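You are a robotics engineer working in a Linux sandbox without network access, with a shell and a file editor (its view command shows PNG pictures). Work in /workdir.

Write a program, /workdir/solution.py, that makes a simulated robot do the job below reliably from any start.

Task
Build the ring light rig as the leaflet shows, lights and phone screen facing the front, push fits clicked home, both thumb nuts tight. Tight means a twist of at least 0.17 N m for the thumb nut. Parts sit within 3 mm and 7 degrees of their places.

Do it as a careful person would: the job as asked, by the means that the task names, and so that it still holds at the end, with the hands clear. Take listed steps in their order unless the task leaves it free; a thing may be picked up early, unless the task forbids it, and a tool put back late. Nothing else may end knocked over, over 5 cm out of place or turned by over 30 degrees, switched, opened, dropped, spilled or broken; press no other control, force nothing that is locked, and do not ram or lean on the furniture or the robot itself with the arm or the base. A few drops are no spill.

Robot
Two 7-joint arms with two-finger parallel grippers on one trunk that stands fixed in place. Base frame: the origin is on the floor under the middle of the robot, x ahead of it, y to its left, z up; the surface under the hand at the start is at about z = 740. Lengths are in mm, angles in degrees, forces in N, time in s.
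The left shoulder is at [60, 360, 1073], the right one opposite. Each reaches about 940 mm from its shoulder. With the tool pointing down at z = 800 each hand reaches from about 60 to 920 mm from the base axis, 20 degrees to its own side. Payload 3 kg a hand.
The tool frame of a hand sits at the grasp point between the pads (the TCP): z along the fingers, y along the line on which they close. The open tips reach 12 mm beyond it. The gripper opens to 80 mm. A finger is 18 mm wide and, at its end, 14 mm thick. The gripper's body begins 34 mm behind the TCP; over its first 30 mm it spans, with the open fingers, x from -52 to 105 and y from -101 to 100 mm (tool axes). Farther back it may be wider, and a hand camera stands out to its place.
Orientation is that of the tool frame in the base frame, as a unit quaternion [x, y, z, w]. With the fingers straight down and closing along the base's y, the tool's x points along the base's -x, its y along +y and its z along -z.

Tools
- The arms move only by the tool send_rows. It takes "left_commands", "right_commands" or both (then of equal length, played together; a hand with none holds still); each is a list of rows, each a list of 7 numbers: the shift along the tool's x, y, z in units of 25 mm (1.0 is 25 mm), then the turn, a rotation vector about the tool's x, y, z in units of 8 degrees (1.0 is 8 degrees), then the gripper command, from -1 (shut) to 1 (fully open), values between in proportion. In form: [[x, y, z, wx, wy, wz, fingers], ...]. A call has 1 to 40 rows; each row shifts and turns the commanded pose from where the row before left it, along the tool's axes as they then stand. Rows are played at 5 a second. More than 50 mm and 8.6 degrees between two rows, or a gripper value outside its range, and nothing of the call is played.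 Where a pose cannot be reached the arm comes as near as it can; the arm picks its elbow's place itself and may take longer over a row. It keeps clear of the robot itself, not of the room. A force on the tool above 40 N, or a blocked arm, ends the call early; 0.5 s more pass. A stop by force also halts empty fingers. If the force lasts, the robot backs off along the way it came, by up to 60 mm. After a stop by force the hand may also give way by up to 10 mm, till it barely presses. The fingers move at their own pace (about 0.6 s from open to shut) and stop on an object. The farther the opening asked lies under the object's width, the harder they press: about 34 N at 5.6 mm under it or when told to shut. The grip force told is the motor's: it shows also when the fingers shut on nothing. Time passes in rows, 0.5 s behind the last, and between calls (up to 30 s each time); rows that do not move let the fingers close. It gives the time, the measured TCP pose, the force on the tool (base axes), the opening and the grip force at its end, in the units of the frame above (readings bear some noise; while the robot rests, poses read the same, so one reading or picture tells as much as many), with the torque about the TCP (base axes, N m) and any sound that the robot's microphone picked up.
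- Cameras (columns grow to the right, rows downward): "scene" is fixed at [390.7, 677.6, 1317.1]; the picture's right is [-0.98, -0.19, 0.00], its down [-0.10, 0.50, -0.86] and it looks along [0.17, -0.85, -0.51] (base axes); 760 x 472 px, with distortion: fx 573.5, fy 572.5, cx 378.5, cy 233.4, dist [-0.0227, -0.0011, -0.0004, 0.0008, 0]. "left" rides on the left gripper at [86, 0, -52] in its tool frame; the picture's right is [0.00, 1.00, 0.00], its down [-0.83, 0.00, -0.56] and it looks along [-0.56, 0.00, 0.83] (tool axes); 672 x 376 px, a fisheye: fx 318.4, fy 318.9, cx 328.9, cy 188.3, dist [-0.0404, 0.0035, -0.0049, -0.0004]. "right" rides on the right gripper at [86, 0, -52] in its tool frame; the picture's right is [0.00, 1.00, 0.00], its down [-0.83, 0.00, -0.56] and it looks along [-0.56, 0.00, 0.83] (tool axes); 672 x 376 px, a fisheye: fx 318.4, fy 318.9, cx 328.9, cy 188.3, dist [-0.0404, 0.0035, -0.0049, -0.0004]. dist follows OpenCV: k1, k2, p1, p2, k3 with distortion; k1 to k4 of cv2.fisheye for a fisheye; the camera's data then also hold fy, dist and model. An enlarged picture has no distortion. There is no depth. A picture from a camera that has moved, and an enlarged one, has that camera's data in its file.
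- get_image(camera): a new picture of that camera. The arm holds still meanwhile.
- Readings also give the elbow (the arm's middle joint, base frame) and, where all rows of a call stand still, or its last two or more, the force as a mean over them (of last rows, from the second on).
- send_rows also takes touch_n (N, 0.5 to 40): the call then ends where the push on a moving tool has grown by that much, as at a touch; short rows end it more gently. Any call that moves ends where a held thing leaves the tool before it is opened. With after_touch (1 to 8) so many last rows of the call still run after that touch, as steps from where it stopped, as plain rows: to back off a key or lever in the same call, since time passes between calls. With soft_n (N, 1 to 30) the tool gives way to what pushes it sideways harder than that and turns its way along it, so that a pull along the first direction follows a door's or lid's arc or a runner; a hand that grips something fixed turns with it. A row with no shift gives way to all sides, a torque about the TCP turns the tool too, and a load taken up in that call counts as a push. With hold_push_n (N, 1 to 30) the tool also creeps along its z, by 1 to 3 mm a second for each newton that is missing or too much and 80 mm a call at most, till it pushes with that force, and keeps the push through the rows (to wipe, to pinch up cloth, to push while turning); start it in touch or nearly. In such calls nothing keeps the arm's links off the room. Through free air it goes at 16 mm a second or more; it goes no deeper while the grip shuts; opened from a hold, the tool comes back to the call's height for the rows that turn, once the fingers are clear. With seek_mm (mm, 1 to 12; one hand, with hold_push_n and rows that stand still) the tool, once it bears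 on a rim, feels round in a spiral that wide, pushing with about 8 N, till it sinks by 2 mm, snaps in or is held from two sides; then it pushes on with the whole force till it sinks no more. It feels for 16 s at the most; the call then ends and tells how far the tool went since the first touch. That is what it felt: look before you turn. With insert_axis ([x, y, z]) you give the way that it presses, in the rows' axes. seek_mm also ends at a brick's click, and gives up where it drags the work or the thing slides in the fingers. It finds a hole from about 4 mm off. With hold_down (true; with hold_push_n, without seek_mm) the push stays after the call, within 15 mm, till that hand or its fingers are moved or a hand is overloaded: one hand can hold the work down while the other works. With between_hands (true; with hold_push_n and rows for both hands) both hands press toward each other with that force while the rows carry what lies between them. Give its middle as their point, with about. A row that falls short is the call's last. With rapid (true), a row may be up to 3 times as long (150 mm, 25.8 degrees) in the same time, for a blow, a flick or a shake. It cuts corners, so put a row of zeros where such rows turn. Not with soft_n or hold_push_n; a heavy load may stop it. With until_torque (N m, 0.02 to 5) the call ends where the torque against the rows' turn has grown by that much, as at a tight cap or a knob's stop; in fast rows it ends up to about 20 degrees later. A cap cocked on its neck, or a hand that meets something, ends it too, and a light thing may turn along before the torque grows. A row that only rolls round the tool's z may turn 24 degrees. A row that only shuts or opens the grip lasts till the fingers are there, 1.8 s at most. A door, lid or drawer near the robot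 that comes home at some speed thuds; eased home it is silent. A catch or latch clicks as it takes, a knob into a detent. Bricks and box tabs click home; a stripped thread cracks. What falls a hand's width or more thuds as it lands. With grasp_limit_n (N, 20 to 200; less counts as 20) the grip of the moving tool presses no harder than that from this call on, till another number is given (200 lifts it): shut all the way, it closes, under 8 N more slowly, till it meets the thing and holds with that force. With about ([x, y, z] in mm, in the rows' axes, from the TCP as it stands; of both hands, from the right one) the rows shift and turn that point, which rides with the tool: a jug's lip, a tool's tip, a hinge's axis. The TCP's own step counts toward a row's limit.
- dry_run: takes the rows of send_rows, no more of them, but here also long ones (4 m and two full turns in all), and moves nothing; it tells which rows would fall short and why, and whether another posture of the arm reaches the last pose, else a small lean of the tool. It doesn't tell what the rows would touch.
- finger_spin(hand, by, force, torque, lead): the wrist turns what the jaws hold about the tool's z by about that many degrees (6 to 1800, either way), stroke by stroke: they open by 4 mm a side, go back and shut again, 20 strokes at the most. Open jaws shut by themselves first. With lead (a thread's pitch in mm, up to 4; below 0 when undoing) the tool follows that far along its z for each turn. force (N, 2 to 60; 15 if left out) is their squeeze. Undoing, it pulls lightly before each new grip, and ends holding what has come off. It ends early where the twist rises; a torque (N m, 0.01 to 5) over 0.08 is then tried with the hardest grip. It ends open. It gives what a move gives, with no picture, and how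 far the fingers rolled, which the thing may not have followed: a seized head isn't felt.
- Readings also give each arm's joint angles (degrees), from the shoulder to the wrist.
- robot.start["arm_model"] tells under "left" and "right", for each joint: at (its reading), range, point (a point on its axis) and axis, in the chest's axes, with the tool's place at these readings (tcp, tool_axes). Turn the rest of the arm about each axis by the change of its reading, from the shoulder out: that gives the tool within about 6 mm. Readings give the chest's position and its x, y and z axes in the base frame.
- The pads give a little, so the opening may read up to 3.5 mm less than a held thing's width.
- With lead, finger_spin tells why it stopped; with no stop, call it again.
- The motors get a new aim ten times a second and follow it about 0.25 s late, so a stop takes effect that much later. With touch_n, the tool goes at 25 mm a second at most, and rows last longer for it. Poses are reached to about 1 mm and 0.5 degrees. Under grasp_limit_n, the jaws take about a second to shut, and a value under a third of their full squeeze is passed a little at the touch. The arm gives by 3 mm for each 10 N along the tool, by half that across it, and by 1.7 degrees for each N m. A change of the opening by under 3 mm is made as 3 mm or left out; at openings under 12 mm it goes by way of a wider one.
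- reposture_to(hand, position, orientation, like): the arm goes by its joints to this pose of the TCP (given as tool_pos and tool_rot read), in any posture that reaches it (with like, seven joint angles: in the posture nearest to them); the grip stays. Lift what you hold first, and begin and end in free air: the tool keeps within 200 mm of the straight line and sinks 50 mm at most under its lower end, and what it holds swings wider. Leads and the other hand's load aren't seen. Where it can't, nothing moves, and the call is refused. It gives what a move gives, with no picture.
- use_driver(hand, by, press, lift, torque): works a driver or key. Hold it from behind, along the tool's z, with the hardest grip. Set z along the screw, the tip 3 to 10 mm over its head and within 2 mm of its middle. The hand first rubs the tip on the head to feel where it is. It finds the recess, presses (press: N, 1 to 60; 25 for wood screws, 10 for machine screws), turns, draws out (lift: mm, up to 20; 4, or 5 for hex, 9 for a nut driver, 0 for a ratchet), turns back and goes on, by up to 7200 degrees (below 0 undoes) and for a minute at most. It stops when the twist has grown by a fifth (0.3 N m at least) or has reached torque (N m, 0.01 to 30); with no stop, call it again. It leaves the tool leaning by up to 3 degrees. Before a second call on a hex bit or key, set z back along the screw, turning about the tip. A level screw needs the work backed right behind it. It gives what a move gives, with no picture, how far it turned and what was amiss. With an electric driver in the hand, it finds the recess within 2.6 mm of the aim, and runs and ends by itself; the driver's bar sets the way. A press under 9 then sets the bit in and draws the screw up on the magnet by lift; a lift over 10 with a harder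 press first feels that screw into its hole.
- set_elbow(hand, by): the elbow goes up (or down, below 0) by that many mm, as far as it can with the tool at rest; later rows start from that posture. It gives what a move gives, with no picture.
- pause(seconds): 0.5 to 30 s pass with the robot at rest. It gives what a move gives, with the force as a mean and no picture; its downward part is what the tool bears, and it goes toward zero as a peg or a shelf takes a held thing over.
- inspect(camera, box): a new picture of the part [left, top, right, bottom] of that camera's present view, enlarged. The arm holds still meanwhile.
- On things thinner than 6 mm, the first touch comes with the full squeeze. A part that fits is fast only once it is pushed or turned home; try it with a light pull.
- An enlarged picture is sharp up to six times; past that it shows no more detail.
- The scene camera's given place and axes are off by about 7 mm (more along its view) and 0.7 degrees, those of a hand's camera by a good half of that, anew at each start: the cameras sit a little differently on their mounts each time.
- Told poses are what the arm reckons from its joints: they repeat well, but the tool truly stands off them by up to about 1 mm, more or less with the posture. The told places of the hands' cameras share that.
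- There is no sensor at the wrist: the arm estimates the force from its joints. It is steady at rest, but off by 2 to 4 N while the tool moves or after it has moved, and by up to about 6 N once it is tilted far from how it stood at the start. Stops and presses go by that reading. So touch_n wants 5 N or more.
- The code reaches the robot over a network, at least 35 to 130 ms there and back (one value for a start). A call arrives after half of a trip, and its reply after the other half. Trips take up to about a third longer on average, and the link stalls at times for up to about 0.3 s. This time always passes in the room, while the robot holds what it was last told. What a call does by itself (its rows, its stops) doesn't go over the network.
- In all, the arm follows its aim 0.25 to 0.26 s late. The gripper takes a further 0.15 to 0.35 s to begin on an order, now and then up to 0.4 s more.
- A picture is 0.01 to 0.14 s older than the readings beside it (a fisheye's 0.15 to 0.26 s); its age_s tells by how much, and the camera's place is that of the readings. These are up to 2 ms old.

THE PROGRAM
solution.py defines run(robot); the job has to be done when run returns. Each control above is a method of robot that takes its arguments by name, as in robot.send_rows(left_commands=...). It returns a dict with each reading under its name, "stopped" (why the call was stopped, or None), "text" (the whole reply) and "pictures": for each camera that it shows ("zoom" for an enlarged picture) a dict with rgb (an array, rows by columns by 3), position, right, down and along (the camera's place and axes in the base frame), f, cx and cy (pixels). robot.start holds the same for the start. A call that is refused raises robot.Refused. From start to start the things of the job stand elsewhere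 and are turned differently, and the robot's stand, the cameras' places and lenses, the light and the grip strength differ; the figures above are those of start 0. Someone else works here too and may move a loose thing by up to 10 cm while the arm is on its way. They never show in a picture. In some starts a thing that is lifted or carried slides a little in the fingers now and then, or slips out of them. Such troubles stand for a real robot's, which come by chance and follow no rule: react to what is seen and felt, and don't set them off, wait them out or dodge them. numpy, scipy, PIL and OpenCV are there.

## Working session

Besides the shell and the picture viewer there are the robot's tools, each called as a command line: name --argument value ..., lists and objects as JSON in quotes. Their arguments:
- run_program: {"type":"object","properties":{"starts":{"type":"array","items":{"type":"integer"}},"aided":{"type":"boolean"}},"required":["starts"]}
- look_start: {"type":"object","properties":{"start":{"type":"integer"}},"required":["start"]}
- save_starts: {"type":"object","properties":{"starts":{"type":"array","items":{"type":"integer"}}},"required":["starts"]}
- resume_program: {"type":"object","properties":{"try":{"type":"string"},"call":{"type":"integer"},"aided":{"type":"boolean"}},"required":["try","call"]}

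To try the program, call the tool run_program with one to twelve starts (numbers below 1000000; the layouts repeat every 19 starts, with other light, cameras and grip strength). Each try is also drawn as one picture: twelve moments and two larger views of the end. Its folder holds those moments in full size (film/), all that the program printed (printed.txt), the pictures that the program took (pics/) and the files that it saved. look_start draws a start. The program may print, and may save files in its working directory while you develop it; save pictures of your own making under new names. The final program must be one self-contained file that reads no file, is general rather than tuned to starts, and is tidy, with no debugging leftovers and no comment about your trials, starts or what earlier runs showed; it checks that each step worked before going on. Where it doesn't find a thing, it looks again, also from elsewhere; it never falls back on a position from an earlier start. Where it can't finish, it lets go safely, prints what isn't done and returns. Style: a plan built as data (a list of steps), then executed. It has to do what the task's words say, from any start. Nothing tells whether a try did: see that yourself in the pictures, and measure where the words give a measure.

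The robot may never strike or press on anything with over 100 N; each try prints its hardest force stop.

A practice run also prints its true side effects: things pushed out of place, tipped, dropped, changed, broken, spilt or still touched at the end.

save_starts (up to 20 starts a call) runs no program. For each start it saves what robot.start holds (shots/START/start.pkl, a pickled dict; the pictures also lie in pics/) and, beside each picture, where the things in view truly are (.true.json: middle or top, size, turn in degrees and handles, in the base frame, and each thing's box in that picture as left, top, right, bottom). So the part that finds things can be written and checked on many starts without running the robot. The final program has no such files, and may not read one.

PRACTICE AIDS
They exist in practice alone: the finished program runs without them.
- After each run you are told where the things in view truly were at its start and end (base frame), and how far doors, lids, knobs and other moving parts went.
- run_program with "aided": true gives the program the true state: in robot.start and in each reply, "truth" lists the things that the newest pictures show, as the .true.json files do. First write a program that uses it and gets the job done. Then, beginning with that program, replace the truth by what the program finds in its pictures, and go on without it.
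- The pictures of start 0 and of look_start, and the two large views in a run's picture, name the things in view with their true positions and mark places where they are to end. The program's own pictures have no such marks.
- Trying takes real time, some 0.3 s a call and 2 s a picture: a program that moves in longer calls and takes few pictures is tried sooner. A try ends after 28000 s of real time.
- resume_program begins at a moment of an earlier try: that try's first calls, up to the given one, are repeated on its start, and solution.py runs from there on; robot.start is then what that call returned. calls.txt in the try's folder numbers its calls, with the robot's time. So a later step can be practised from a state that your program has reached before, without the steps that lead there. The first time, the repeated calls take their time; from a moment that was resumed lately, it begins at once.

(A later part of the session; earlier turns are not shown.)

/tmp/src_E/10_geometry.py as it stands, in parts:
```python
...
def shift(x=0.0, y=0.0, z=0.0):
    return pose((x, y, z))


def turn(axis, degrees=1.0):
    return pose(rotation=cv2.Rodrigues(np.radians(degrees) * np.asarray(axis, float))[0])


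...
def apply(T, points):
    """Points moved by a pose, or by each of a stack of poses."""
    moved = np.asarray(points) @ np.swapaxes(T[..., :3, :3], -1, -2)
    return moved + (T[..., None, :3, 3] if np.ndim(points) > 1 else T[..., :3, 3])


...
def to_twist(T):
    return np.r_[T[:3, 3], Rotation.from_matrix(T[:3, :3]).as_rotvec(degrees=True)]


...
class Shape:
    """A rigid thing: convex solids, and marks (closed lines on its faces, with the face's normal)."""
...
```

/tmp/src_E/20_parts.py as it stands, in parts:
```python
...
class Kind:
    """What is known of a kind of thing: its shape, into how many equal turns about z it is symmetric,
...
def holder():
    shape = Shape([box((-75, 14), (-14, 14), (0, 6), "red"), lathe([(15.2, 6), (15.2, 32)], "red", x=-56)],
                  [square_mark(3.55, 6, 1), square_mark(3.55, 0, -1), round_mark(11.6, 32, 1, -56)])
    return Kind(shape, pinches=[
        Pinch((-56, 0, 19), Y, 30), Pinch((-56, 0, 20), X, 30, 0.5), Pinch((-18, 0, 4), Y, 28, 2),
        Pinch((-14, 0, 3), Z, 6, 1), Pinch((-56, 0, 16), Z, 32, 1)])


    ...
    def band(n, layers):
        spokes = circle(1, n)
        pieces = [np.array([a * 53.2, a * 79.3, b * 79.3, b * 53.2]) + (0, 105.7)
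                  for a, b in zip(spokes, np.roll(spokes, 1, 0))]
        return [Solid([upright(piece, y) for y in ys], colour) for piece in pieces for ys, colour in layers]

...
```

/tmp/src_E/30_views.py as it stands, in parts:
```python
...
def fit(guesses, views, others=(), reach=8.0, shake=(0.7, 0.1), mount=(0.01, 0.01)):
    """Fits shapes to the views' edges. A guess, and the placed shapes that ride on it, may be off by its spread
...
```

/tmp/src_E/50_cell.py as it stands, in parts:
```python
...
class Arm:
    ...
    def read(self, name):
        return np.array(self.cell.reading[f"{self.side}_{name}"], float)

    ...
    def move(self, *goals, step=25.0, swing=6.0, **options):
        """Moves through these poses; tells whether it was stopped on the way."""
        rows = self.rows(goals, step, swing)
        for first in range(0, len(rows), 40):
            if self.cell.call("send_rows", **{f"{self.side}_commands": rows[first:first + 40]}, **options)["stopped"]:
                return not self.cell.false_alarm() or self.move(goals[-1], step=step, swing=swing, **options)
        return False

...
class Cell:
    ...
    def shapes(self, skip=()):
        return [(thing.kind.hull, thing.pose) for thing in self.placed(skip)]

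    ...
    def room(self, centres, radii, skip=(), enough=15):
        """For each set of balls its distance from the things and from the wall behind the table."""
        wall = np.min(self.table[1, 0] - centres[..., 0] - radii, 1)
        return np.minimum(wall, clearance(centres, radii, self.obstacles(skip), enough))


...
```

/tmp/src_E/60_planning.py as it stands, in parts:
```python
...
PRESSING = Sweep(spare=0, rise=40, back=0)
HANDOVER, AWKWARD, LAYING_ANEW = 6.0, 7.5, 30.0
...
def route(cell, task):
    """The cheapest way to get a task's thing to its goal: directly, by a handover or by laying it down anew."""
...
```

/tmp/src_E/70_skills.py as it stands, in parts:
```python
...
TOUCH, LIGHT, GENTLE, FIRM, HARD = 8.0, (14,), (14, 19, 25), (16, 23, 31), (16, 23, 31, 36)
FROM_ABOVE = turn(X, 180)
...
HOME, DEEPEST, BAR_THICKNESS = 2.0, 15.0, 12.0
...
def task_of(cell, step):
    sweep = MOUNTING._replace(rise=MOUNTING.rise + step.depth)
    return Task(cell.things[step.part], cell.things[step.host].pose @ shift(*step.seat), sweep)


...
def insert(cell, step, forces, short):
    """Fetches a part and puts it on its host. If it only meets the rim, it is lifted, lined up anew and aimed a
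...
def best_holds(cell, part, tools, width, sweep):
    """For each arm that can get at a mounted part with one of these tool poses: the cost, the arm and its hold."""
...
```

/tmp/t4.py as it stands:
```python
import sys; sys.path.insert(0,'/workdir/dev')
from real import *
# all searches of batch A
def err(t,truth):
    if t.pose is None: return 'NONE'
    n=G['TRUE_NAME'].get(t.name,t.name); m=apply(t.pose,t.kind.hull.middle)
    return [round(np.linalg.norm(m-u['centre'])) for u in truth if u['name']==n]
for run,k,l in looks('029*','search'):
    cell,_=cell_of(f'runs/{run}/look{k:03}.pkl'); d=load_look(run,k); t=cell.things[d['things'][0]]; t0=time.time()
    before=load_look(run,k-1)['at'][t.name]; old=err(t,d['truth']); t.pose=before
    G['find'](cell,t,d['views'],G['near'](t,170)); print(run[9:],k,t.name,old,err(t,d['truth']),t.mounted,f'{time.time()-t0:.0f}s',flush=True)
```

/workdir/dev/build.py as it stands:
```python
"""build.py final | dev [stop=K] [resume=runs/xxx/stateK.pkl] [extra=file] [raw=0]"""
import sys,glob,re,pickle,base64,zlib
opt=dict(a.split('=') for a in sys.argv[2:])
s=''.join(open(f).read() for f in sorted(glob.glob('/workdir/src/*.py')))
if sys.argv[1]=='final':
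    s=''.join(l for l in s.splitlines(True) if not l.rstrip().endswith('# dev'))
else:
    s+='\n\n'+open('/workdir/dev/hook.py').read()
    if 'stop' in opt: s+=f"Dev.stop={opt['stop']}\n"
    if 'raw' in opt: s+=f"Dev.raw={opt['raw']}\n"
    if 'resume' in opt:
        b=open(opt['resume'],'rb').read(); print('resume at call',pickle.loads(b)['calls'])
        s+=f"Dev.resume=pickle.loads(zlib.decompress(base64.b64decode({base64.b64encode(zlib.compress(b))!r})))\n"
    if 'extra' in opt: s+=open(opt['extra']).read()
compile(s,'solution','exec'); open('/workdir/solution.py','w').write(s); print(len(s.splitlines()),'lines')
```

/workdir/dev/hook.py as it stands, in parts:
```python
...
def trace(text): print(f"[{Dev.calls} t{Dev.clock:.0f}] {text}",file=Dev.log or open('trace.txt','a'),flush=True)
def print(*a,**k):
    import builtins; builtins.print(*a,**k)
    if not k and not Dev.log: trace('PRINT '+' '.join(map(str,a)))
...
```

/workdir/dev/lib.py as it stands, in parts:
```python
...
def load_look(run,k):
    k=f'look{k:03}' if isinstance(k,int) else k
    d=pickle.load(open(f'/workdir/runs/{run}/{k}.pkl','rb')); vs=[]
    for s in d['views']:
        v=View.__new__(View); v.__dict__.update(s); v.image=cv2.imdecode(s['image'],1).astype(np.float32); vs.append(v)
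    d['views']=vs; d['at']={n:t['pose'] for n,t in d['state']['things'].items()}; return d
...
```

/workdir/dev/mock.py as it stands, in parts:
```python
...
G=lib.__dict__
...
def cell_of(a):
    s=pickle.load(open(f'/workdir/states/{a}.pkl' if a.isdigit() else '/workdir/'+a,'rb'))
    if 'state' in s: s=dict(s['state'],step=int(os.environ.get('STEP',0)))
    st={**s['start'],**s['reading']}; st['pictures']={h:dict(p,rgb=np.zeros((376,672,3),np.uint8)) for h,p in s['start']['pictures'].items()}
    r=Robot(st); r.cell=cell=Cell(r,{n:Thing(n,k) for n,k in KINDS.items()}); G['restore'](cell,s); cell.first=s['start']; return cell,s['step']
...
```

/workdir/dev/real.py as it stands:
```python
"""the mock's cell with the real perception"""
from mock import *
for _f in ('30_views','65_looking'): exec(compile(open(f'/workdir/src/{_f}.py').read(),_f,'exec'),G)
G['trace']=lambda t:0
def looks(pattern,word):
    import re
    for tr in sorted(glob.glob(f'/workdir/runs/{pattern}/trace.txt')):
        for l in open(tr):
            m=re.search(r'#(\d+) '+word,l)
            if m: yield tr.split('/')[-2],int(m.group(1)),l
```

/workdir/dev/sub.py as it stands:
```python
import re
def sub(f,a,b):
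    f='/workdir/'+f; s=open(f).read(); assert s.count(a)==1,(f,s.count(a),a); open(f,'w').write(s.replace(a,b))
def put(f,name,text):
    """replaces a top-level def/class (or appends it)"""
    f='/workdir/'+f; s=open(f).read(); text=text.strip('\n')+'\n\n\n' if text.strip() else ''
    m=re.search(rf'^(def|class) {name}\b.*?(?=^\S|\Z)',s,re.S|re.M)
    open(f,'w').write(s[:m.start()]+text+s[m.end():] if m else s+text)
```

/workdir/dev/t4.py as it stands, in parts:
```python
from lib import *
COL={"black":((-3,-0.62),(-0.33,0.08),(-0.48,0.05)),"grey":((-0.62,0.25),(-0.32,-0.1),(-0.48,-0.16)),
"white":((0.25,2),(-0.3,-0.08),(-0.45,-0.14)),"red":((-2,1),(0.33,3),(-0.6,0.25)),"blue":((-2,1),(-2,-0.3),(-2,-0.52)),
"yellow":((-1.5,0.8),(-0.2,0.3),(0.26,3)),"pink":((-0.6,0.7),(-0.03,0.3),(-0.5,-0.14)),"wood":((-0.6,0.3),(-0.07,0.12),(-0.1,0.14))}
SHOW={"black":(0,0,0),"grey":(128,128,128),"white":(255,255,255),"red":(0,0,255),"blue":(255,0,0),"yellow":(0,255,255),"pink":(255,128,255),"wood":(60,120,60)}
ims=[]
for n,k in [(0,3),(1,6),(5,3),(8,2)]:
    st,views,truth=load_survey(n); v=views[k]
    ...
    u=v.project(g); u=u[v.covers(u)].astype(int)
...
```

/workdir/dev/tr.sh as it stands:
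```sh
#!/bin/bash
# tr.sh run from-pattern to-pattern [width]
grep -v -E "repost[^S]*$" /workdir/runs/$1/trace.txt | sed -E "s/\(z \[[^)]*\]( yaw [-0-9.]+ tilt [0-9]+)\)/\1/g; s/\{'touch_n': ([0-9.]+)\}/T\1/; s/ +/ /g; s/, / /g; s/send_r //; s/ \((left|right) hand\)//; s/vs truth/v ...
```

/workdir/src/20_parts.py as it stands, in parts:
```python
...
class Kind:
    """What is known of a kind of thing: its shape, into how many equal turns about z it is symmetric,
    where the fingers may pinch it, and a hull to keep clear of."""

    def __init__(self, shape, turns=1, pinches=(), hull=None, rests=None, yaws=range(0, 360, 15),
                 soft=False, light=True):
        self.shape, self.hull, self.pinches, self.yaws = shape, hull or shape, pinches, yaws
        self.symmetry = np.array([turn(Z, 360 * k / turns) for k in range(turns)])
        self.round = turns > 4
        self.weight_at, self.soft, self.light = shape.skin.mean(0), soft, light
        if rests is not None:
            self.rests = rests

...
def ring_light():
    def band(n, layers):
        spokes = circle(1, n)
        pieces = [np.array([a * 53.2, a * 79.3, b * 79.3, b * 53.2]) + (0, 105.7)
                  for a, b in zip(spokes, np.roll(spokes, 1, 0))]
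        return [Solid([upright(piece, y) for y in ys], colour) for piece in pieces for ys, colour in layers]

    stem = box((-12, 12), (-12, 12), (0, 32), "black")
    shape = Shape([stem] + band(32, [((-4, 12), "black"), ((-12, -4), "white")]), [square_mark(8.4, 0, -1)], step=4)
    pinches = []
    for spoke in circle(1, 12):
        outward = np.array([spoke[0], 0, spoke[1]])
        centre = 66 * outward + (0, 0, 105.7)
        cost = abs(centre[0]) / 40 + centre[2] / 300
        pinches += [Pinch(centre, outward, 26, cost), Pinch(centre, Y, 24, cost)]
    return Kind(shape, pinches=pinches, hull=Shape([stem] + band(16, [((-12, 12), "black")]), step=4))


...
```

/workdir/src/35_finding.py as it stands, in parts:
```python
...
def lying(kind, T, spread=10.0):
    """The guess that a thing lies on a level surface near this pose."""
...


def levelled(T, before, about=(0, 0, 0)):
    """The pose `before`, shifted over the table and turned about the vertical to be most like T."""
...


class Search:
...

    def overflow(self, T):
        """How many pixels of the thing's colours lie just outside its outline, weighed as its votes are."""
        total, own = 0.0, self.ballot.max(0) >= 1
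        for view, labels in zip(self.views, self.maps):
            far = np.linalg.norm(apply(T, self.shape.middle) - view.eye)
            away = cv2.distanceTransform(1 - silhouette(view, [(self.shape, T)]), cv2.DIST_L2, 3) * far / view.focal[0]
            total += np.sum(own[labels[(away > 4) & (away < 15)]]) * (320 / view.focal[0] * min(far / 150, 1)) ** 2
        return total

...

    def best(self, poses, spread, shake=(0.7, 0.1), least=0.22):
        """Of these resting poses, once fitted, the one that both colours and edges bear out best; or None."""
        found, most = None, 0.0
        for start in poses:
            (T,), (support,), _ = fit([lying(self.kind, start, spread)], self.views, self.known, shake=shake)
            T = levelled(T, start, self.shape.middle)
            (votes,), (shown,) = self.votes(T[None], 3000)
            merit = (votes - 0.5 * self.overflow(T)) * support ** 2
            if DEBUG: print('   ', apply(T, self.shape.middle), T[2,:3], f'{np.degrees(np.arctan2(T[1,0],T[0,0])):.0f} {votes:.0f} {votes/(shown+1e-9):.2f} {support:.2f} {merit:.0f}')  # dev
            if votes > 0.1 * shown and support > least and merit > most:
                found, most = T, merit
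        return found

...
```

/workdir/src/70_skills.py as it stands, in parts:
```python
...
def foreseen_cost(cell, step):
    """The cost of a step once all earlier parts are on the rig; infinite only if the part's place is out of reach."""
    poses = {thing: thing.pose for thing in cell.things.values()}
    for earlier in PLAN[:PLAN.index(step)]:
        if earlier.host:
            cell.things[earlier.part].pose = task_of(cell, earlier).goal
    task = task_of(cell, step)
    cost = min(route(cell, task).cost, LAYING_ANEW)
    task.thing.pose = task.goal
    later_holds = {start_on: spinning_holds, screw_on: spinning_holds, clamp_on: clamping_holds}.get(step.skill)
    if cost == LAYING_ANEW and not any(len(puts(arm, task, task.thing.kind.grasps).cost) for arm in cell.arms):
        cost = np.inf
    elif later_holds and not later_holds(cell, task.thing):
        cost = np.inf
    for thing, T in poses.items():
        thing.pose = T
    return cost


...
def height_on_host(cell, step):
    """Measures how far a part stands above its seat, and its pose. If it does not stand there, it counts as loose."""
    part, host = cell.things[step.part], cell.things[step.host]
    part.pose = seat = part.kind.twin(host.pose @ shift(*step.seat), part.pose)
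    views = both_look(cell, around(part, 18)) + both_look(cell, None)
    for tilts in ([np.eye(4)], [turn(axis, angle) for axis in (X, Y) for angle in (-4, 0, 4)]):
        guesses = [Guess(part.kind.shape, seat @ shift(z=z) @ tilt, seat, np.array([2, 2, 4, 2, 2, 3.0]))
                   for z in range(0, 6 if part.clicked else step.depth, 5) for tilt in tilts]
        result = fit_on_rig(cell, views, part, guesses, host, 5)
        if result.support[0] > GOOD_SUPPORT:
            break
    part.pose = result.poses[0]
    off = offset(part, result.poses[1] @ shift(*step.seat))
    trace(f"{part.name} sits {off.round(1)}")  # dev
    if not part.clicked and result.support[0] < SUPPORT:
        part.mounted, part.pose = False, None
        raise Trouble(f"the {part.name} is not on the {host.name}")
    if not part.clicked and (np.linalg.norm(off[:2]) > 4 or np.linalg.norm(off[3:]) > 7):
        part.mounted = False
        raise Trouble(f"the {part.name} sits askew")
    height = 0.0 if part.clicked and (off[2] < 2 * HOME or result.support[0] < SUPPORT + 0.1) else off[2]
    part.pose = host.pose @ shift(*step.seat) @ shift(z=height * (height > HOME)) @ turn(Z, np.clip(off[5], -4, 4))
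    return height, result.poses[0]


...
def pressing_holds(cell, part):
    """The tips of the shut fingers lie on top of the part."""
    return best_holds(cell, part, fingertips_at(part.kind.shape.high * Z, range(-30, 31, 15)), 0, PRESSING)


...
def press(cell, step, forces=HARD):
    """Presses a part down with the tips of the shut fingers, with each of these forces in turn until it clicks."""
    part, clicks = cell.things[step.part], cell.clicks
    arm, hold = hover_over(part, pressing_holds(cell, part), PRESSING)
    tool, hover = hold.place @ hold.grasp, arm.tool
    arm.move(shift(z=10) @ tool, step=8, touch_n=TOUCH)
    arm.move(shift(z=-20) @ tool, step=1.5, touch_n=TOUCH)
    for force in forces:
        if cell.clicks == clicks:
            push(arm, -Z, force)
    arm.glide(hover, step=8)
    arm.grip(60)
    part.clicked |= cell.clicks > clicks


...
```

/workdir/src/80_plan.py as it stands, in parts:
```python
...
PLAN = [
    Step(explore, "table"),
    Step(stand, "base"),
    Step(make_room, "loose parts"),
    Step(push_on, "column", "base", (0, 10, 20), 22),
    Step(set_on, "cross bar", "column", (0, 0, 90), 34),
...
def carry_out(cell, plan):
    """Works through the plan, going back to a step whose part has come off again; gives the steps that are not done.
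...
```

```bash
cd /workdir && cat > /tmp/ed.py <<'E'
from sub import *
sub('20_parts','''    """What is known of a kind of thing: its shape, into how many equal turns about z it is symmetric,
    where the fingers may pinch it, and a hull to keep clear of."""
''','''    """What is known of a kind of thing: its shape, into how many equal turns about z it is symmetric, where the
    fingers may pinch it, a hull to keep clear of, and the spins that leave all but a small feature of it in place."""
''')
sub('20_parts','''                 soft=False, light=True):
        self.shape, self.hull, self.pinches, self.yaws = shape, hull or shape, pinches, yaws
''','''                 spins=(), soft=False, light=True):
        self.shape, self.hull, self.pinches, self.yaws, self.spins = shape, hull or shape, pinches, yaws, spins
''')
sub('20_parts','''    return Kind(shape, pinches=pinches, hull=Shape([stem] + band(16, [((-12, 12), "black")]), step=4))
''','''    spins = np.array([shift(z=105.7) @ turn(Y, angle) @ shift(z=-105.7) for angle in np.arange(0, 360, 11.25)])
    return Kind(shape, pinches=pinches, hull=Shape([stem] + band(16, [((-12, 12), "black")]), step=4), spins=spins)
''')
sub('35_finding','''    def overflow(self, T):''','''    def spun(self, T):
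        """The pose, or the one of its spins that the colours clearly speak for."""
        if len(self.kind.spins):
            votes, shown = self.votes(T @ self.kind.spins, 3000)
            trace(f"spun {votes.argmax()} {((votes - votes[0]) / (shown[0] + 1e-9))[2:-1].max():.3f}")  # dev
            if votes.max() - votes[0] > 0.03 * shown[0]:
                return T @ self.kind.spins[votes.argmax()]
        return T

    def overflow(self, T):''')
sub('35_finding','''    def best(self, poses, spread, shake=(0.7, 0.1), least=0.22):''','''    def settle(self, start, spread, shake):
        """A resting pose fitted to the edges in the views, and how well these bear it out."""
        (T,), (support,), _ = fit([lying(self.kind, start, spread)], self.views, self.known, shake=shake)
        return levelled(T, start, self.shape.middle), support

    def best(self, poses, spread, shake=(0.7, 0.1), least=0.22):''')
sub('35_finding','''            (T,), (support,), _ = fit([lying(self.kind, start, spread)], self.views, self.known, shake=shake)
            T = levelled(T, start, self.shape.middle)
            (votes,)''','''            T, support = self.settle(start, spread, shake)
            spun = self.spun(T)
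            if spun is not T:
                T, support = self.settle(spun, 10, shake)
            (votes,)''')
sub('70_skills','''    """The tips of the shut fingers lie on top of the part."""
''','''    """The tips of the shut fingers lie on top of the part. On the cross bar they stand apart, on either side of the
    column's peg, so that they level it if it is wedged there."""
    if part.name == "cross bar":
        tools = [shift(z=BAR_THICKNESS) @ turn(Z, yaw) @ turn(Y, lean) @ FROM_ABOVE @ shift(z=-12)
                 for yaw in (-90, 90) for lean in (-15, 0, 15)]
        return best_holds(cell, part, tools, 50, PRESSING)
''')
sub('70_skills','''    arm.move(shift(z=-20) @ tool, step=1.5, touch_n=TOUCH)''','''    arm.move(shift(z=-20 - step.depth) @ tool, step=1.5, touch_n=TOUCH)''')
sub('70_skills','''    """Presses a part down with the tips of the shut fingers, with each of these forces in turn until it clicks."""''','''    """Presses a part down with the fingertips, with each of these forces in turn until it clicks."""''')
sub('70_skills','''    if not part.clicked and (np.linalg.norm(off[:2]) > 4 or np.linalg.norm(off[3:]) > 7):''','''    if not part.clicked and (np.linalg.norm(off[:2]) > 4 or np.linalg.norm(off[3:]) > most_tilt):''')
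sub('70_skills','''    part, host = cell.things[step.part], cell.things[step.host]
    part.pose = seat''','''    part, host, most_tilt = cell.things[step.part], cell.things[step.host], 12 if step.part == "cross bar" else 7
    part.pose = seat''')
E
PYTHONPATH=dev python3 /tmp/ed.py && python3 dev/build.py dev stop=5 resume=runs/032_start40/state4.pkl; grep -n "def trace_step" -A22 dev/*.py src/*.py | head -50
```

```text
dev/hook.py:59:def trace_step(cell, step, tries):
dev/hook.py-60-    k=PLAN.index(step)
dev/hook.py-61-    if Dev.resume:
dev/hook.py-62-        restore(cell,Dev.resume); Dev.pics=Dev.resume['pics']; cell.moving=True; Dev.resume=None
dev/hook.py-63-    if Dev.stop is not None and k>Dev.stop: return True
dev/hook.py-64-    if tries: return
dev/hook.py-65-    trace(f"===== step {k} {step.part} (cpu {time.process_time():.0f})")
dev/hook.py-66-    pickle.dump(dict(state_of(cell),step=k),open(f'state{k}.pkl','wb'))
dev/hook.py-67-
dev/hook.py-68-
dev/hook.py-69-class Proxy:
dev/hook.py-70-    def __init__(s,robot):
dev/hook.py-71-        s.r=robot; s.Refused=robot.Refused; s.start=dict(robot.start)
dev/hook.py-72-        if Dev.resume: s.start={**Dev.resume['start'],**Dev.resume['reading']}; Dev.calls=Dev.resume['calls']
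dev/hook.py-73-        Dev.start={k:v for k,v in s.start.items() if k not in('truth','text')}
dev/hook.py-74-        Dev.start['pictures']={h:{k:v for k,v in s.start['pictures'][h].items() if k!='rgb'} for h in SIDES}
dev/hook.py-75-        s.start['pictures']={h:dict(p,rgb=np.zeros((376,672,3),np.uint8)) for h,p in Dev.start['pictures'].items()}
dev/hook.py-76-    def __getattr__(s,name):
dev/hook.py-77-        def f(**a):
dev/hook.py-78-            try: r=getattr(s.r,name)(**a)
dev/hook.py-79-            except s.Refused as e:
dev/hook.py-80-                trace(f"REFUSED {name} {e} { {k:np.round(v,2).tolist() for k,v in a.items() if k in('position','orientation','like')} } from {getattr(s,'last',None)}"); raise
dev/hook.py-81-            Dev.calls+=1Traceback (most recent call last):
  File "/tmp/ed.py", line 2, in <module>
    sub('20_parts','''    """What is known of a kind of thing: its shape, into how many equal turns about z it is symmetric,
    ~~~^^^^^^^^^^^^^^^^^^^^^^^^^^^^^^^^^^^^^^^^^^^^^^^^^^^^^^^^^^^^^^^^^^^^^^^^^^^^^^^^^^^^^^^^^^^^^^^^^^^^^^^^^^^^^^^^^^^^^
        where the fingers may pinch it, and a hull to keep clear of."""
        ^^^^^^^^^^^^^^^^^^^^^^^^^^^^^^^^^^^^^^^^^^^^^^^^^^^^^^^^^^^^^^^
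    ''','''    """What is known of a kind of thing: its shape, into how many equal turns about z it is symmetric, where the
    ^^^^^^^^^^^^^^^^^^^^^^^^^^^^^^^^^^^^^^^^^^^^^^^^^^^^^^^^^^^^^^^^^^^^^^^^^^^^^^^^^^^^^^^^^^^^^^^^^^^^^^^^^^^^^^^^^^^^^^^
        fingers may pinch it, a hull to keep clear of, and the spins that leave all but a small feature of it in place."""
        ^^^^^^^^^^^^^^^^^^^^^^^^^^^^^^^^^^^^^^^^^^^^^^^^^^^^^^^^^^^^^^^^^^^^^^^^^^^^^^^^^^^^^^^^^^^^^^^^^^^^^^^^^^^^^^^^^^
    ''')
    ^^^^
  File "/workdir/dev/sub.py", line 3, in sub
    f='/workdir/'+f; s=open(f).read(); assert s.count(a)==1,(f,s.count(a),a); open(f,'w').write(s.replace(a,b))
                       ~~~~^^^
FileNotFoundError: [Errno 2] No such file or directory: '/workdir/20_parts'
```

```bash
cd /workdir && cat dev/sub.py | head -12; sed -i "s#f='/workdir/'+f;#f='/workdir/'+(f if '/' in f else f'src/{f}.py');#g" dev/sub.py; PYTHONPATH=dev python3 /tmp/ed.py && python3 dev/build.py dev stop=5 resume=runs/032_start40/state4.pkl
```

```text
import re
def sub(f,a,b):
    f='/workdir/'+f; s=open(f).read(); assert s.count(a)==1,(f,s.count(a),a); open(f,'w').write(s.replace(a,b))
def put(f,name,text):
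    """replaces a top-level def/class (or appends it)"""
    f='/workdir/'+f; s=open(f).read(); text=text.strip('\n')+'\n\n\n' if text.strip() else ''
    m=re.search(rf'^(def|class) {name}\b.*?(?=^\S|\Z)',s,re.S|re.M)
    open(f,'w').write(s[:m.start()]+text+s[m.end():] if m else s+text)
resume at call 82
2596 lines
```

resume_program --try "032_start40" --call 82 --aided true

```text
start 40: the program ran to its end; ended at 874 s after 428 calls; force stops 0; side effects: none; picture: runs/033_start40/film.png
truly, at the start (base frame, mm): weighted base middle [674.0, -246.0, 761.0], turned 179.0 degrees; cross bar middle [687.0, 94.0, 756.0], turned 106.0 degrees; microphone holder middle [564.0, -358.0, 756.0], turned -7.0 degrees; fill light middle [516.0, 88.0, 766.0], turned -154.0 degrees; pink phone middle [718.0, -420.0, 823.0], turned -66.0 degrees; square column middle [478.0, -417.0, 802.0], turned -86.0 degrees; thumb nut middle [539.0, -226.0, 748.0], turned -50.0 degrees; thumb nut middle [428.0, -228.0, 748.0], turned -82.0 degrees; microphone middle [733.0, -116.0, 751.0], turned -47.0 degrees; foam windshield middle [558.0, -114.0, 758.0], turned 12.0 degrees; ring light middle [603.0, -592.0, 752.0], turned -88.0 degrees; phone cradle middle [425.0, -525.0, 753.0], turned 1.0 degrees; phone rest middle [718.0, -420.0, 755.0], turned -66.0 degrees
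truly, at the end (base frame, mm): weighted base middle [740.0, -255.0, 761.0], turned -105.0 degrees; cross bar middle [727.0, -250.0, 892.0], turned -105.0 degrees; microphone holder middle [545.0, -344.0, 756.0], turned 0.0 degrees; fill light middle [516.0, 88.0, 766.0], turned -154.0 degrees; pink phone middle [718.0, -420.0, 823.0], turned -66.0 degrees; square column middle [750.0, -257.0, 822.0], turned -105.0 degrees; thumb nut middle [539.0, -226.0, 748.0], turned -50.0 degrees; thumb nut middle [428.0, -228.0, 748.0], turned -82.0 degrees; microphone middle [733.0, -116.0, 751.0], turned -47.0 degrees; foam windshield middle [558.0, -114.0, 758.0], turned 12.0 degrees; ring light middle [603.0, -592.0, 752.0], turned -88.0 degrees; phone cradle middle [425.0, -525.0, 753.0], turned 1.0 degrees
cross bar: the cross bar does not go all the way down
cross bar: the cross bar cannot be made out in the fingers
cross bar: the cross bar does not go all the way down
cross bar: the cross bar does not sit in the fingers as planned
cross bar: the cross bar does not go all the way down
cross bar: the cross bar cannot be made out in the fingers
cross bar: the cross bar does not go all the way down
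cross bar: the cross bar could not be picked up
microphone holder: the cross bar cannot be made out
microphone holder: the cross bar cannot be made out
microphone holder: the cross bar cannot be made out
microphone holder: the cross bar cannot be made out
microphone holder: the cross bar cannot be made out
microphone holder: the cross bar cannot be made out
microphone holder: the cross bar cannot be made out
microphone holder: the cross bar cannot be made out
Not done: cross bar, microphone holder, fill light, first thumb nut, second thumb nut, first thumb nut, microphone, foam windshield, ring light, phone cradle, phone, hands clear
```

```bash
cd /workdir; dev/tr.sh 033_start40 "step 4" "PRINT" 200 | tail -22
```

```text
[111] #11 fit [0.63 0.62] [0.63 0.59]: cross bar [ 727. -250.8 906.1] vs [-0. 0.2 0.1] yaw -106.0 tilt 1; column [ 749.8 -257.4 821.6] vs [-0.2 -0.4 -0.4] yaw -105.0 tilt 0
[111] facing [0.64 0.35]
[111] cross bar off [ 0.3 -0.3 40.7 -0.3 -1.3 0.6]
[112] r 1 T8.0 -> [758.9 -229.0 902.3] F[0.2 0.1 1.5] M[-0.34 0.15 0.09] w35.8/34
[114] r 35 T8.0 -> [758.2 -228.6 891.3] F[1.1 -0.7 0.6] M[-0.27 0.25 0.08] w35.8/33 STOP row 11: touch
[114] lowered [-1. -0.3 26. 0.2 -0. -0.2]
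[115] r 22 T14 -> [758.3 -228.7 891.1] F[0.8 0.0 0.0] M[-0.23 0.15 0.14] w35.8/34 STOP row 9: touch
[115] pushed [-1. -0.1 25.7 0.2 0.2 -0.1]
[116] r 1 -> [759.3 -228.9 891.0] F[0.2 -0.5 -0.4] M[0.02 0.08 -0.08] w47.7/0
[117] r 5 -> [762.6 -215.8 949.0] F[0.5 -0.6 -3.1] M[-0.02 -0.04 -0.14] w47.7/0
[122] #12 fit [0.24 0.58] [0.24 0.66]: cross bar [ 725.7 -249.8 889.7] vs [-0.3 -0.8 -1.3] yaw -105.0 tilt 8; column [ 750.8 -257.8 821.9] vs [ 0.8 -0.8 -0.1] yaw -105.0 tilt 0
[122] #13 fit [0.58 0.57] [0.58 0.65]: cross bar [ 726.4 -249.4 890.3] vs [ 0.4 -0.4 -0.7] yaw -105.0 tilt 8; column [ 750. -257.8 821.9] vs [ 0. -0.8 -0.1] yaw -105.0 tilt 0
[122] cross bar sits [-0.2 -0.5 26.7 4.5 -7.3 1.9]
[124] r 1 -> [749.6 -257.2 940.3] F[1.4 1.0 -0.9] M[0.01 0.43 -0.05] w50.6/0
[129] r 4 T8.0 -> [749.1 -257.7 910.2] F[0.5 -0.8 0.6] M[-0.02 0.21 0.09] w50.6/0
[130] r 40 T8.0 -> [750.1 -257.9 905.4] F[0.2 -0.7 -0.5] M[0.04 0.16 0.09] w50.6/0 STOP row 8: touch
[131] r 22 T14 -> [750.4 -257.7 905.1] F[0.2 -0.2 -0.3] M[0.06 0.23 0.09] w50.6/0 STOP row 10: touch
[132] r 5 -> [749.6 -257.9 941.1] F[-0.1 -0.8 -2.4] M[0.12 0.1 -0.09] w50.6/0
[133] r 1 -> [749.5 -258.0 940.9] F[-0.3 -0.7 -1.7] M[0.1 0.09 -0.08] w59.8/0
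[138] #14 fit [0.18 0.54] [0.18 0.55]: cross bar [ 727.1 -250.9 891.4] vs [ 0.1 -0.9 -0.6] yaw -105.0 tilt 7; column [ 749.9 -257.6 821.7] vs [-0.1 -0.6 -0.3] yaw -105.0 tilt 0
[138] #15 fit [0.53 0.55] [0.53 0.56]: cross bar [ 727.5 -250. 891.5] vs [ 0.5 -0. -0.5] yaw -105.0 tilt 7; column [ 750.1 -258. 821.8] vs [ 0.1 -1. -0.2] yaw -105.0 tilt 0
[138] cross bar sits [ 0.2 -0.2 26.3 0.2 -7.6 0. ]
```

```bash
cd /workdir && cat > /tmp/ed.py <<'E'
from sub import *
sub('70_skills','''> 4 or np.linalg.norm(off[3:]) > most_tilt):''','''> 4 or np.linalg.norm(off[3:]) > 7):''')
sub('70_skills','''    part, host, most_tilt = cell.things[step.part], cell.things[step.host], 12 if step.part == "cross bar" else 7
''','''    part, host = cell.things[step.part], cell.things[step.host]
''')
sub('70_skills','''    """The cost of a step once all earlier parts are on the rig; infinite only if the part's place is out of reach."""
    poses = {thing: thing.pose for thing in cell.things.values()}
    for earlier in PLAN[:PLAN.index(step)]:
        if earlier.host:
            cell.things[earlier.part].pose = task_of(cell, earlier).goal
    task = task_of(cell, step)
    cost = min(route(cell, task).cost, LAYING_ANEW)
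    task.thing.pose = task.goal
    later_holds = {start_on: spinning_holds, screw_on: spinning_holds, clamp_on: clamping_holds}.get(step.skill)
    if cost == LAYING_ANEW''','''    """The cost of a step once all earlier parts are on the rig; infinite only if the part's place is out of reach
    or something stands in its way down."""
    poses, rig = {thing: thing.pose for thing in cell.things.values()}, [cell.things["base"]]
    for earlier in PLAN[:PLAN.index(step)]:
        if earlier.host:
            rig.append(cell.things[earlier.part])
            rig[-1].pose = task_of(cell, earlier).goal
    task = task_of(cell, step)
    cost = min(route(cell, task).cost, LAYING_ANEW)
    task.thing.pose = task.goal
    way = apply(np.array([shift(z=z) @ task.goal for z in (0, 25, 50)]), task.thing.kind.outer_points)
    later_holds = {start_on: spinning_holds, screw_on: spinning_holds, clamp_on: clamping_holds}.get(step.skill)
    if cell.room(way, np.zeros(way.shape[1]), [*rig, task.thing], 25).min() < 20:
        cost = np.inf
    elif cost == LAYING_ANEW''')
E
PYTHONPATH=dev python3 /tmp/ed.py; grep -h "truly" runs/029_start21/*.txt 2>/dev/null | head -2 | cut -c1-300; dev/tr.sh 029_start21 "step 4" "step 5" 170 | grep -E "sits|PRINT|route|lowered|pushed|rim"; dev/tr.sh 029_start21 "step 1" "step 3" 200 | grep -E "survey|locate|base" | tail -4; grep -m1 -o "phone \[[^]]*\]" runs/029_start21/trace.txt; sed -n 1,58p dev/mock.py
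```

```text
[106] route right 1.1 grasp [-30. 0. 16.] [ 0.3 0. -1. ] w36
[135] lowered [-0.7 -0.4 24.1 -0. -0.4 0.1]
[136] pushed [-0.7 -0.2 23.5 0.2 -0.1 0.2]
[143] cross bar sits [ 0.4 0. 25.1 1.5 -6.9 0.5]
[143] PRINT cross bar: the cross bar sits askew
[143] route right 0.3 grasp [28. 0. 7.] [ 0. 0. -1.] w36
[174] on the rim [-0.6 -0.3 30.5 -0.3 0.2 0.2]
[175] lowered [ 0.1 -2.2 30.3 0.2 0.3 -0.5]
[176] pushed [ 0.1 -1.7 30.1 0.2 0.2 -0.5]
[182] PRINT cross bar: the cross bar has slid too far in the fingers
[193] route right 0.9 grasp [28. 0. 16.] [ 0. 0. -1.] w36
[222] on the rim [-0.6 0.2 35. 0.3 0.1 0.1]
[223] lowered [ 3.8 -1.9 28. -0.2 0.6 -2.2]
[224] pushed [ 4.5 -1.9 5.1 -0.3 0.5 -2.1]
[231] cross bar sits [ 0.1 0.1 -0.6 -0.3 -0.2 0. ]
[655] #60 locate: ring light [ 602.9 -591.3 752. ] vs [-0.1 0.7 0. ] yaw -88.0 tilt 90
[718] #67 locate: phone cradle [ 423.6 -524.6 752.8] vs [-1.4 0.4 -0.2] yaw 1.0 tilt 98
[778] #73 locate: phone NONE
[784] #75 locate: phone [ 730.1 -415.4 823. ] vs [6.1 2.6 0. ] yaw -68.0 tilt 5
phone [-1.5  0.2  0. ]
"""mock.py N|statefile... [-v]: kinematic dry run of the whole plan from a state after the survey; perception is stubbed"""
import os,sys,types,time
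os.makedirs('/tmp/mock',exist_ok=True); sys.path.insert(0,'/workdir/dev')
import lib
from lib import *
G=lib.__dict__
exec(open('/workdir/dev/hook.py').read(),G); Dev=G['Dev']; os.chdir('/tmp/mock'); Dev.log=sys.stdout
VERB='-v' in sys.argv
class Robot:
    class Refused(Exception): pass
    def __init__(s,st):
        s.start=st; s.rd={k:v for k,v in st.items() if k not in('pictures','truth')}; s.K={h:Kinematics(st,h) for h in SIDES}; s.n=0; s.reps=0; s.cell=None
    def put(s,h,T,q):
        q,ok=s.K[h].solve(T[None],q,20,relax=0.0)
        if not ok[0]: print('  !! unreachable',h,T[:3,3])
        s.rd[h+'_tool_pos']=T[:3,3].tolist(); s.rd[h+'_tool_rot']=Rotation.from_matrix(T[:3,:3]).as_quat().tolist(); s.rd[h+'_joint angles']=q[0].tolist()
    def out(s,dt,**k): s.n+=1; s.rd['clock']+=dt; return {**s.rd,'stopped':None,'text':'','heard':None,**k}
    def reposture_to(s,hand,position,orientation,like):
        s.reps+=1; s.put(hand,pose(position,Rotation.from_quat(orientation).as_matrix()),np.array(like)); return s.out(3)
    def pause(s,seconds): return s.out(seconds)
    def finger_spin(s,**k): return s.out(10,stopped='torque asked')
    def send_rows(s,touch_n=None,seek_mm=None,**k):
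        more={}
        for h in SIDES:
            rows=k.get(h+'_commands')
            if rows:
                T=pose(s.rd[h+'_tool_pos'],Rotation.from_quat(s.rd[h+'_tool_rot']).as_matrix()); arm=s.cell.arms[SIDES.index(h)]
                for r in rows:
                    N=T@from_twist(np.r_[np.array(r[:3])*25,np.array(r[3:6])*8])
                    if touch_n and arm.load and (N@inverse(arm.grasp))[2,3]<Robot.floor: more=dict(stopped='touch',heard='snap' if touch_n>25 else None); break
                    T=N
                s.put(h,T,np.array(s.rd[h+'_joint angles'])); w=(rows[-1][6]+1)*40; held=Robot.width.get(h,0)
                s.rd[h+'_grip_width']=max(w,held); s.rd[h+'_finger_force']=30*(w<held); n=len(rows)
                if w>held+3: Robot.width[h]=0
                if not arm.load and (w==0 or (touch_n or 0)>15): more['heard']='snap'
        return s.out(0.6+0.2*n,**more)
Robot.width={}
_take=Arm.take
def take(self,thing,grasp,width): Robot.width[self.side]=width-1; _take(self,thing,grasp,width)
Arm.take=take
def wrap(name,before):
    f=G[name]
    def g(*a,**k): before(*a,**k); return f(*a,**k)
    G[name]=g
wrap('hand_over',lambda g,t:print('  [handover',g.load.name,end='] '))
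wrap('put_aside',lambda g,t=None:print('  [put aside',g.load.name,end='] '))
wrap('lay_down',lambda a,p:(setattr(Robot,'floor',p[2,3]-0.5),print(f'<{a.load.name[:6]} to {p[0,3]:.0f},{p[1,3]:.0f}>',end=' ')))
wrap('line_up',lambda a,s:setattr(Robot,'floor',task_of(a.cell,s).goal[2,3]-0.5))
def height(cell,step):
    p=cell.things[step.part]; p.pose=cell.things[step.host].pose@shift(*step.seat); return 0,p.pose
Arm.look=lambda s,p=None:None
G.update(look_closer=lambda a,t:0,locate=lambda a,t:True,measure=lambda arm,host,*a:host.pose,height_on_host=height,trace_look=lambda *a:0,slides=lambda *a:[],
  fit=lambda guesses,*a,**k:Fit([g.pose for g in guesses],np.ones(len(guesses)),None))
def quiet(t):
    if ' at [' in t and '-b' in sys.argv: print(t,end='; ')
    if t.startswith('route'): print(t[6],t.split()[2],end=' ')
if not VERB: G.update(trace_call=lambda *a:0,trace=quiet)
KINDS={n:kind_of(n) for n,_ in THINGS}
```

```bash
cd /workdir && ls states mstates | tr '\n' ' '; cat > /tmp/m1.py <<'E'
import sys; sys.path.insert(0,'/workdir/dev')
from mock import *
G['trace']=lambda t:0
for a in sys.argv[1:]:
    cell,k=cell_of(a); t0=time.time(); print('==',a,end=' ')
    b0=to_twist(cell.things['base'].pose)[[0,1,5]].round()
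    todo=carry_out(cell,PLAN[1:3])
    print('base',b0,'->',to_twist(cell.things['base'].pose)[[0,1,5]].round(),[round(G['foreseen_cost'](cell,s),1) for s in PLAN if s.host],f'{time.time()-t0:.0f}s',flush=True)
E
export OMP_NUM_THREADS=1 OPENBLAS_NUM_THREADS=1; (python3 /tmp/m1.py runs/032_start40/state1.pkl $(seq 0 18) > /tmp/m1.out 2>&1 &) ; cat > /tmp/t9.py <<'E'
import sys; sys.path.insert(0,'/workdir/dev')
from real import *
exec(open('/tmp/t4.py').read().split('# all searches of batch A')[1].split('for run')[0])
msgs=[]; G['trace']=lambda t:msgs.append(t[5:]) if t.startswith('spun') else 0
run='032_start44'
for k in (50,51):
    cell,_=cell_of(f'runs/{run}/look{k:03}.pkl'); d=load_look(run,k); t=cell.things[d['things'][0]]; t0=time.time()
    t.pose=load_look(run,k-1)['at'][t.name]; msgs.clear()
    G['find'](cell,t,d['views'],G['near'](t,170)); print(k,err(t,d['truth']),msgs,f'{time.time()-t0:.0f}s')
out=[]
for run,k,l in looks('03[0-2]*','(locate|fit).*?: ring light \['):
    cell,_=cell_of(f'runs/{run}/look{k:03}.pkl'); d=load_look(run,k); t=cell.things['ring light']; msgs.clear()
    T=d['poses'][0]
    G['Search'](t.kind,d['views'],cell.shapes([t]),cell.table).spun(T)
    out.append(f"{run[2:3]}.{run[9:]}#{k}{'L' if 'locate' in l else 'H' if cell.holder(t) else 'S'}:{msgs[0]}")
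print('; '.join(out))
E
grep -n "def trace_look" -A16 dev/hook.py; python3 /tmp/t9.py 2>&1 | tail -8 | cut -c1-3500
```

```text
mstates: 0_1.pkl 0_10.pkl 0_11.pkl 0_12.pkl 0_13.pkl 0_2.pkl 0_3.pkl 0_4.pkl 0_5.pkl 0_6.pkl 0_7.pkl 0_8.pkl 0_9.pkl 10_1.pkl 10_10.pkl 10_11.pkl 10_12.pkl 10_13.pkl 10_2.pkl 10_3.pkl 10_4.pkl 10_5.pkl 10_6.pkl 10_7.pkl 10_8.pkl 10_9.pkl 11_1.pkl 11_10.pkl 11_11.pkl 11_12.pkl 11_13.pkl 11_2.pkl 11_3.pkl 11_4.pkl 11_5.pkl 11_6.pkl 11_7.pkl 11_8.pkl 11_9.pkl 12_1.pkl 12_10.pkl 12_11.pkl 12_12.pkl 12_13.pkl 12_2.pkl 12_3.pkl 12_4.pkl 12_5.pkl 12_6.pkl 12_7.pkl 12_8.pkl 12_9.pkl 13_1.pkl 13_10.pkl 13_11.pkl 13_12.pkl 13_13.pkl 13_2.pkl 13_3.pkl 13_4.pkl 13_5.pkl 13_6.pkl 13_7.pkl 13_8.pkl 13_9.pkl 14_1.pkl 14_10.pkl 14_11.pkl 14_12.pkl 14_13.pkl 14_2.pkl 14_3.pkl 14_4.pkl 14_5.pkl 14_6.pkl 14_7.pkl 14_8.pkl 14_9.pkl 15_1.pkl 15_10.pkl 15_11.pkl 15_12.pkl 15_13.pkl 15_2.pkl 15_3.pkl 15_4.pkl 15_5.pkl 15_6.pkl 15_7.pkl 15_8.pkl 15_9.pkl 16_1.pkl 16_10.pkl 16_11.pkl 16_12.pkl 16_13.pkl 16_2.pkl 16_3.pkl 16_4.pkl 16_5.pkl 16_6.pkl 16_7.pkl 16_8.pkl 16_9.pkl 1_1.pkl 1_10.pkl 1_11.pkl 1_12.pkl 1_13.pkl 1_2.pkl 1_3.pkl 1_4.pkl 1_5.pkl 1_6.pkl 1_7.pkl 1_8.pkl 1_9.pkl 2_1.pkl 2_10.pkl 2_11.pkl 2_12.pkl 2_13.pkl 2_2.pkl 2_3.pkl 2_4.pkl 2_5.pkl 2_6.pkl 2_7.pkl 2_8.pkl 2_9.pkl 3_1.pkl 3_10.pkl 3_11.pkl 3_12.pkl 3_13.pkl 3_2.pkl 3_3.pkl 3_4.pkl 3_5.pkl 3_6.pkl 3_7.pkl 3_8.pkl 3_9.pkl 4_1.pkl 4_10.pkl 4_11.pkl 4_12.pkl 4_13.pkl 4_2.pkl 4_3.pkl 4_4.pkl 4_5.pkl 4_6.pkl 4_7.pkl 4_8.pkl 4_9.pkl 5_1.pkl 5_10.pkl 5_11.pkl 5_12.pkl 5_13.pkl 5_2.pkl 5_3.pkl 5_4.pkl 5_5.pkl 5_6.pkl 5_7.pkl 5_8.pkl 5_9.pkl 6_1.pkl 6_10.pkl 6_11.pkl 6_12.pkl 6_13.pkl 6_2.pkl 6_3.pkl 6_4.pkl 6_5.pkl 6_6.pkl 6_7.pkl 6_8.pkl 6_9.pkl 7_1.pkl 7_10.pkl 7_11.pkl 7_12.pkl 7_13.pkl 7_2.pkl 7_3.pkl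 7_4.pkl 7_5.pkl 7_6.pkl 7_7.pkl 7_8.pkl 7_9.pkl 8_1.pkl 8_10.pkl 8_11.pkl 8_12.pkl 8_13.pkl 8_2.pkl 8_3.pkl 8_4.pkl 8_5.pkl 8_6.pkl 8_7.pkl 8_8.pkl 8_9.pkl 9_1.pkl 9_10.pkl 9_11.pkl 9_12.pkl 9_13.pkl 9_2.pkl 9_3.pkl 9_4.pkl 9_5.pkl 9_6.pkl 9_7.pkl 9_8.pkl 9_9.pkl  states: 0.pkl 1.pkl 10.pkl 11.pkl 12.pkl 13.pkl 14.pkl 15.pkl 16.pkl 2.pkl 3.pkl 4.pkl 5.pkl 6.pkl 7.pkl 8.pkl 9.pkl 30:def trace_look(cell, views, things, poses, text):
31-    Dev.pics+=1
32-    trace(f"#{Dev.pics} {text}: "+'; '.join(f"{t.name} {'' if T is None else apply(T,t.kind.hull.middle).round(1)} {true_gap(t,T)}" for t,T in zip(things,poses)))
33-    items=[(t.kind.shape,T) for t,T in zip(things,poses) if T is not None]
34-    ims=[draw(v,items,cell.shapes(things)) for v in views]; h=max(i.shape[0] for i in ims)
35-    cv2.imwrite(f"look{Dev.pics:03}.jpg",np.hstack([np.pad(i,((0,h-i.shape[0]),(0,0),(0,0))) for i in ims]))
36-    keep(f"look{Dev.pics:03}",cell,views,dict(things=[t.name for t in things],poses=poses))
37-def keep(name,cell,views,more):
38-    if Dev.raw:
39-        slim=[{k:(cv2.imencode('.jpg',v.astype(np.uint8),[1,97])[1] if k=='image' else v) for k,v in view.__dict__.items() if k!='hues'} for view in views]
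40-        pickle.dump(dict(views=slim,state=state_of(cell),truth=Dev.truth,**more),open(name+'.pkl','wb'))
41-def trace_survey(cell, views):
42-    Dev.pics+=1
43-    trace(f"#{Dev.pics} survey table {cell.table[0]} mounts {[to_twist(a.mount).round(1) for a in cell.arms]}")
44-    trace('; '.join(t.name[:9]+' '+(true_gap(t,t.pose).split('(')[0][9:] or ('NONE' if t.pose is None else str(apply(t.pose,t.kind.hull.middle).round()))) for t in cell.things.values()))
45-    ims=[draw(v,[(t.kind.shape,t.pose) for t in cell.placed()],[]) for v in views]; ims+=[0*ims[0]]*(len(ims)%2)
46-    cv2.imwrite(f"look{Dev.pics:03}.jpg",np.vstack([np.hstack(ims[k:k+2]) for k in range(0,len(ims),2)]))
/tmp/t9.py:11: SyntaxWarning: invalid escape sequence '\['
  for run,k,l in looks('03[0-2]*','(locate|fit).*?: ring light \['):
50 [1] ['27 0.009', '29 0.021', '27 0.006', '19 0.045', '22 0.065', '12 0.111', '29 0.033', '0 0.000', '0 0.000', '0 0.000', '0 0.000', '0 0.000', '0 0.000'] 2s
51 [0] ['21 0.030', '21 0.043', '27 0.026', '23 0.043', '28 0.044', '3 2.669', '12 0.040', '0 0.000', '0 0.000', '0 0.000', '0 0.000', '0 0.000', '0 0.000'] 1s
0.18#49L:0 -0.001; 0.18#50H:0 -0.046; 0.18#51H:0 -0.016; 0.18#52S:25 0.045; 0.21#46L:0 -0.001; 0.21#47H:8 0.027; 0.21#48H:1 0.019; 0.21#49S:25 0.027; 0.23#55L:0 -0.018; 0.23#56H:3 0.028; 0.23#57H:2 0.021; 0.23#58H:3 0.014; 0.23#59S:20 0.049; 0.27#41L:24 0.013; 0.27#42H:0 -0.017; 0.27#43H:0 -0.024; 0.27#44S:27 0.056; 0.30#40L:0 -0.007; 0.30#41H:7 0.002; 0.30#42H:0 -0.004; 0.30#43H:1 0.011; 0.30#44S:25 0.049; 1.29#46L:8 0.017; 1.29#47H:0 -0.032; 1.29#48H:0 -0.027; 1.29#49H:1 -0.026; 1.29#50S:22 0.025; 1.32#42L:0 -0.029; 1.32#43H:7 0.022; 1.32#44H:1 0.005; 1.32#45H:1 0.003; 1.32#46S:30 0.057; 1.33#45L:8 0.015; 1.33#46H:0 -0.021; 1.33#47H:0 -0.038; 1.33#48S:6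 0.023; 1.34#49L:0 -0.013; 1.34#50H:0 -0.039; 1.34#51H:0 -0.009; 1.34#52S:1 0.000; 1.35#42L:0 -0.001; 1.35#43H:0 -0.024; 1.35#44H:2 0.005; 1.35#45S:1 0.004; 1.47#45L:7 0.001; 1.47#46H:0 -0.114; 1.47#47H:0 -0.057; 1.47#48S:9 0.065; 2.38#46L:0 -0.012; 2.38#47H:0 -0.001; 2.38#48H:8 0.022; 2.38#49S:11 0.020; 2.39#52L:24 0.013; 2.39#53H:1 0.015; 2.39#54H:4 0.030; 2.39#55S:7 0.051; 2.41#48L:0 -0.006; 2.41#49H:0 -0.001; 2.41#50H:8 0.014; 2.41#51H:1 0.006; 2.41#52H:1 -0.001; 2.41#53S:25 0.027; 2.42#50L:0 -0.008; 2.42#51H:11 0.011; 2.42#52H:2 0.022; 2.42#53S:19 0.035; 2.43#46L:9 0.008; 2.43#47H:0 -0.137; 2.43#48H:31 -0.017; 2.43#49S:24 0.051; 2.44#48L:0 -0.003; 2.44#52L:20 0.060; 2.44#53H:20 0.048; 2.44#54H:3 0.050; 2.44#55H:19 0.038; 2.44#56H:15 0.047; 2.44#57S:23 0.018; 2.44#58S:20 0.048; 2.45#42L:8 0.004; 2.45#43H:11 0.021; 2.45#44H:11 0.030; 2.45#45S:25 0.045; 2.46#42L:8 0.004; 2.46#43H:0 -0.023; 2.46#44H:0 -0.025; 2.46#45S:0 -0.006; 2.49#49L:0 -0.022; 2.49#50H:26 0.043; 2.49#51H:3 0.067; 2.49#52S:25 0.159; 2.50#47L:8 0.004; 2.50#48H:23 0.034; 2.50#49H:23 0.038; 2.50#50H:22 0.030; 2.50#51S:26 0.055; 2.55#44L:0 -0.004; 2.55#45H:6 0.010; 2.55#46H:7 0.021; 2.55#47S:6 0.060
```

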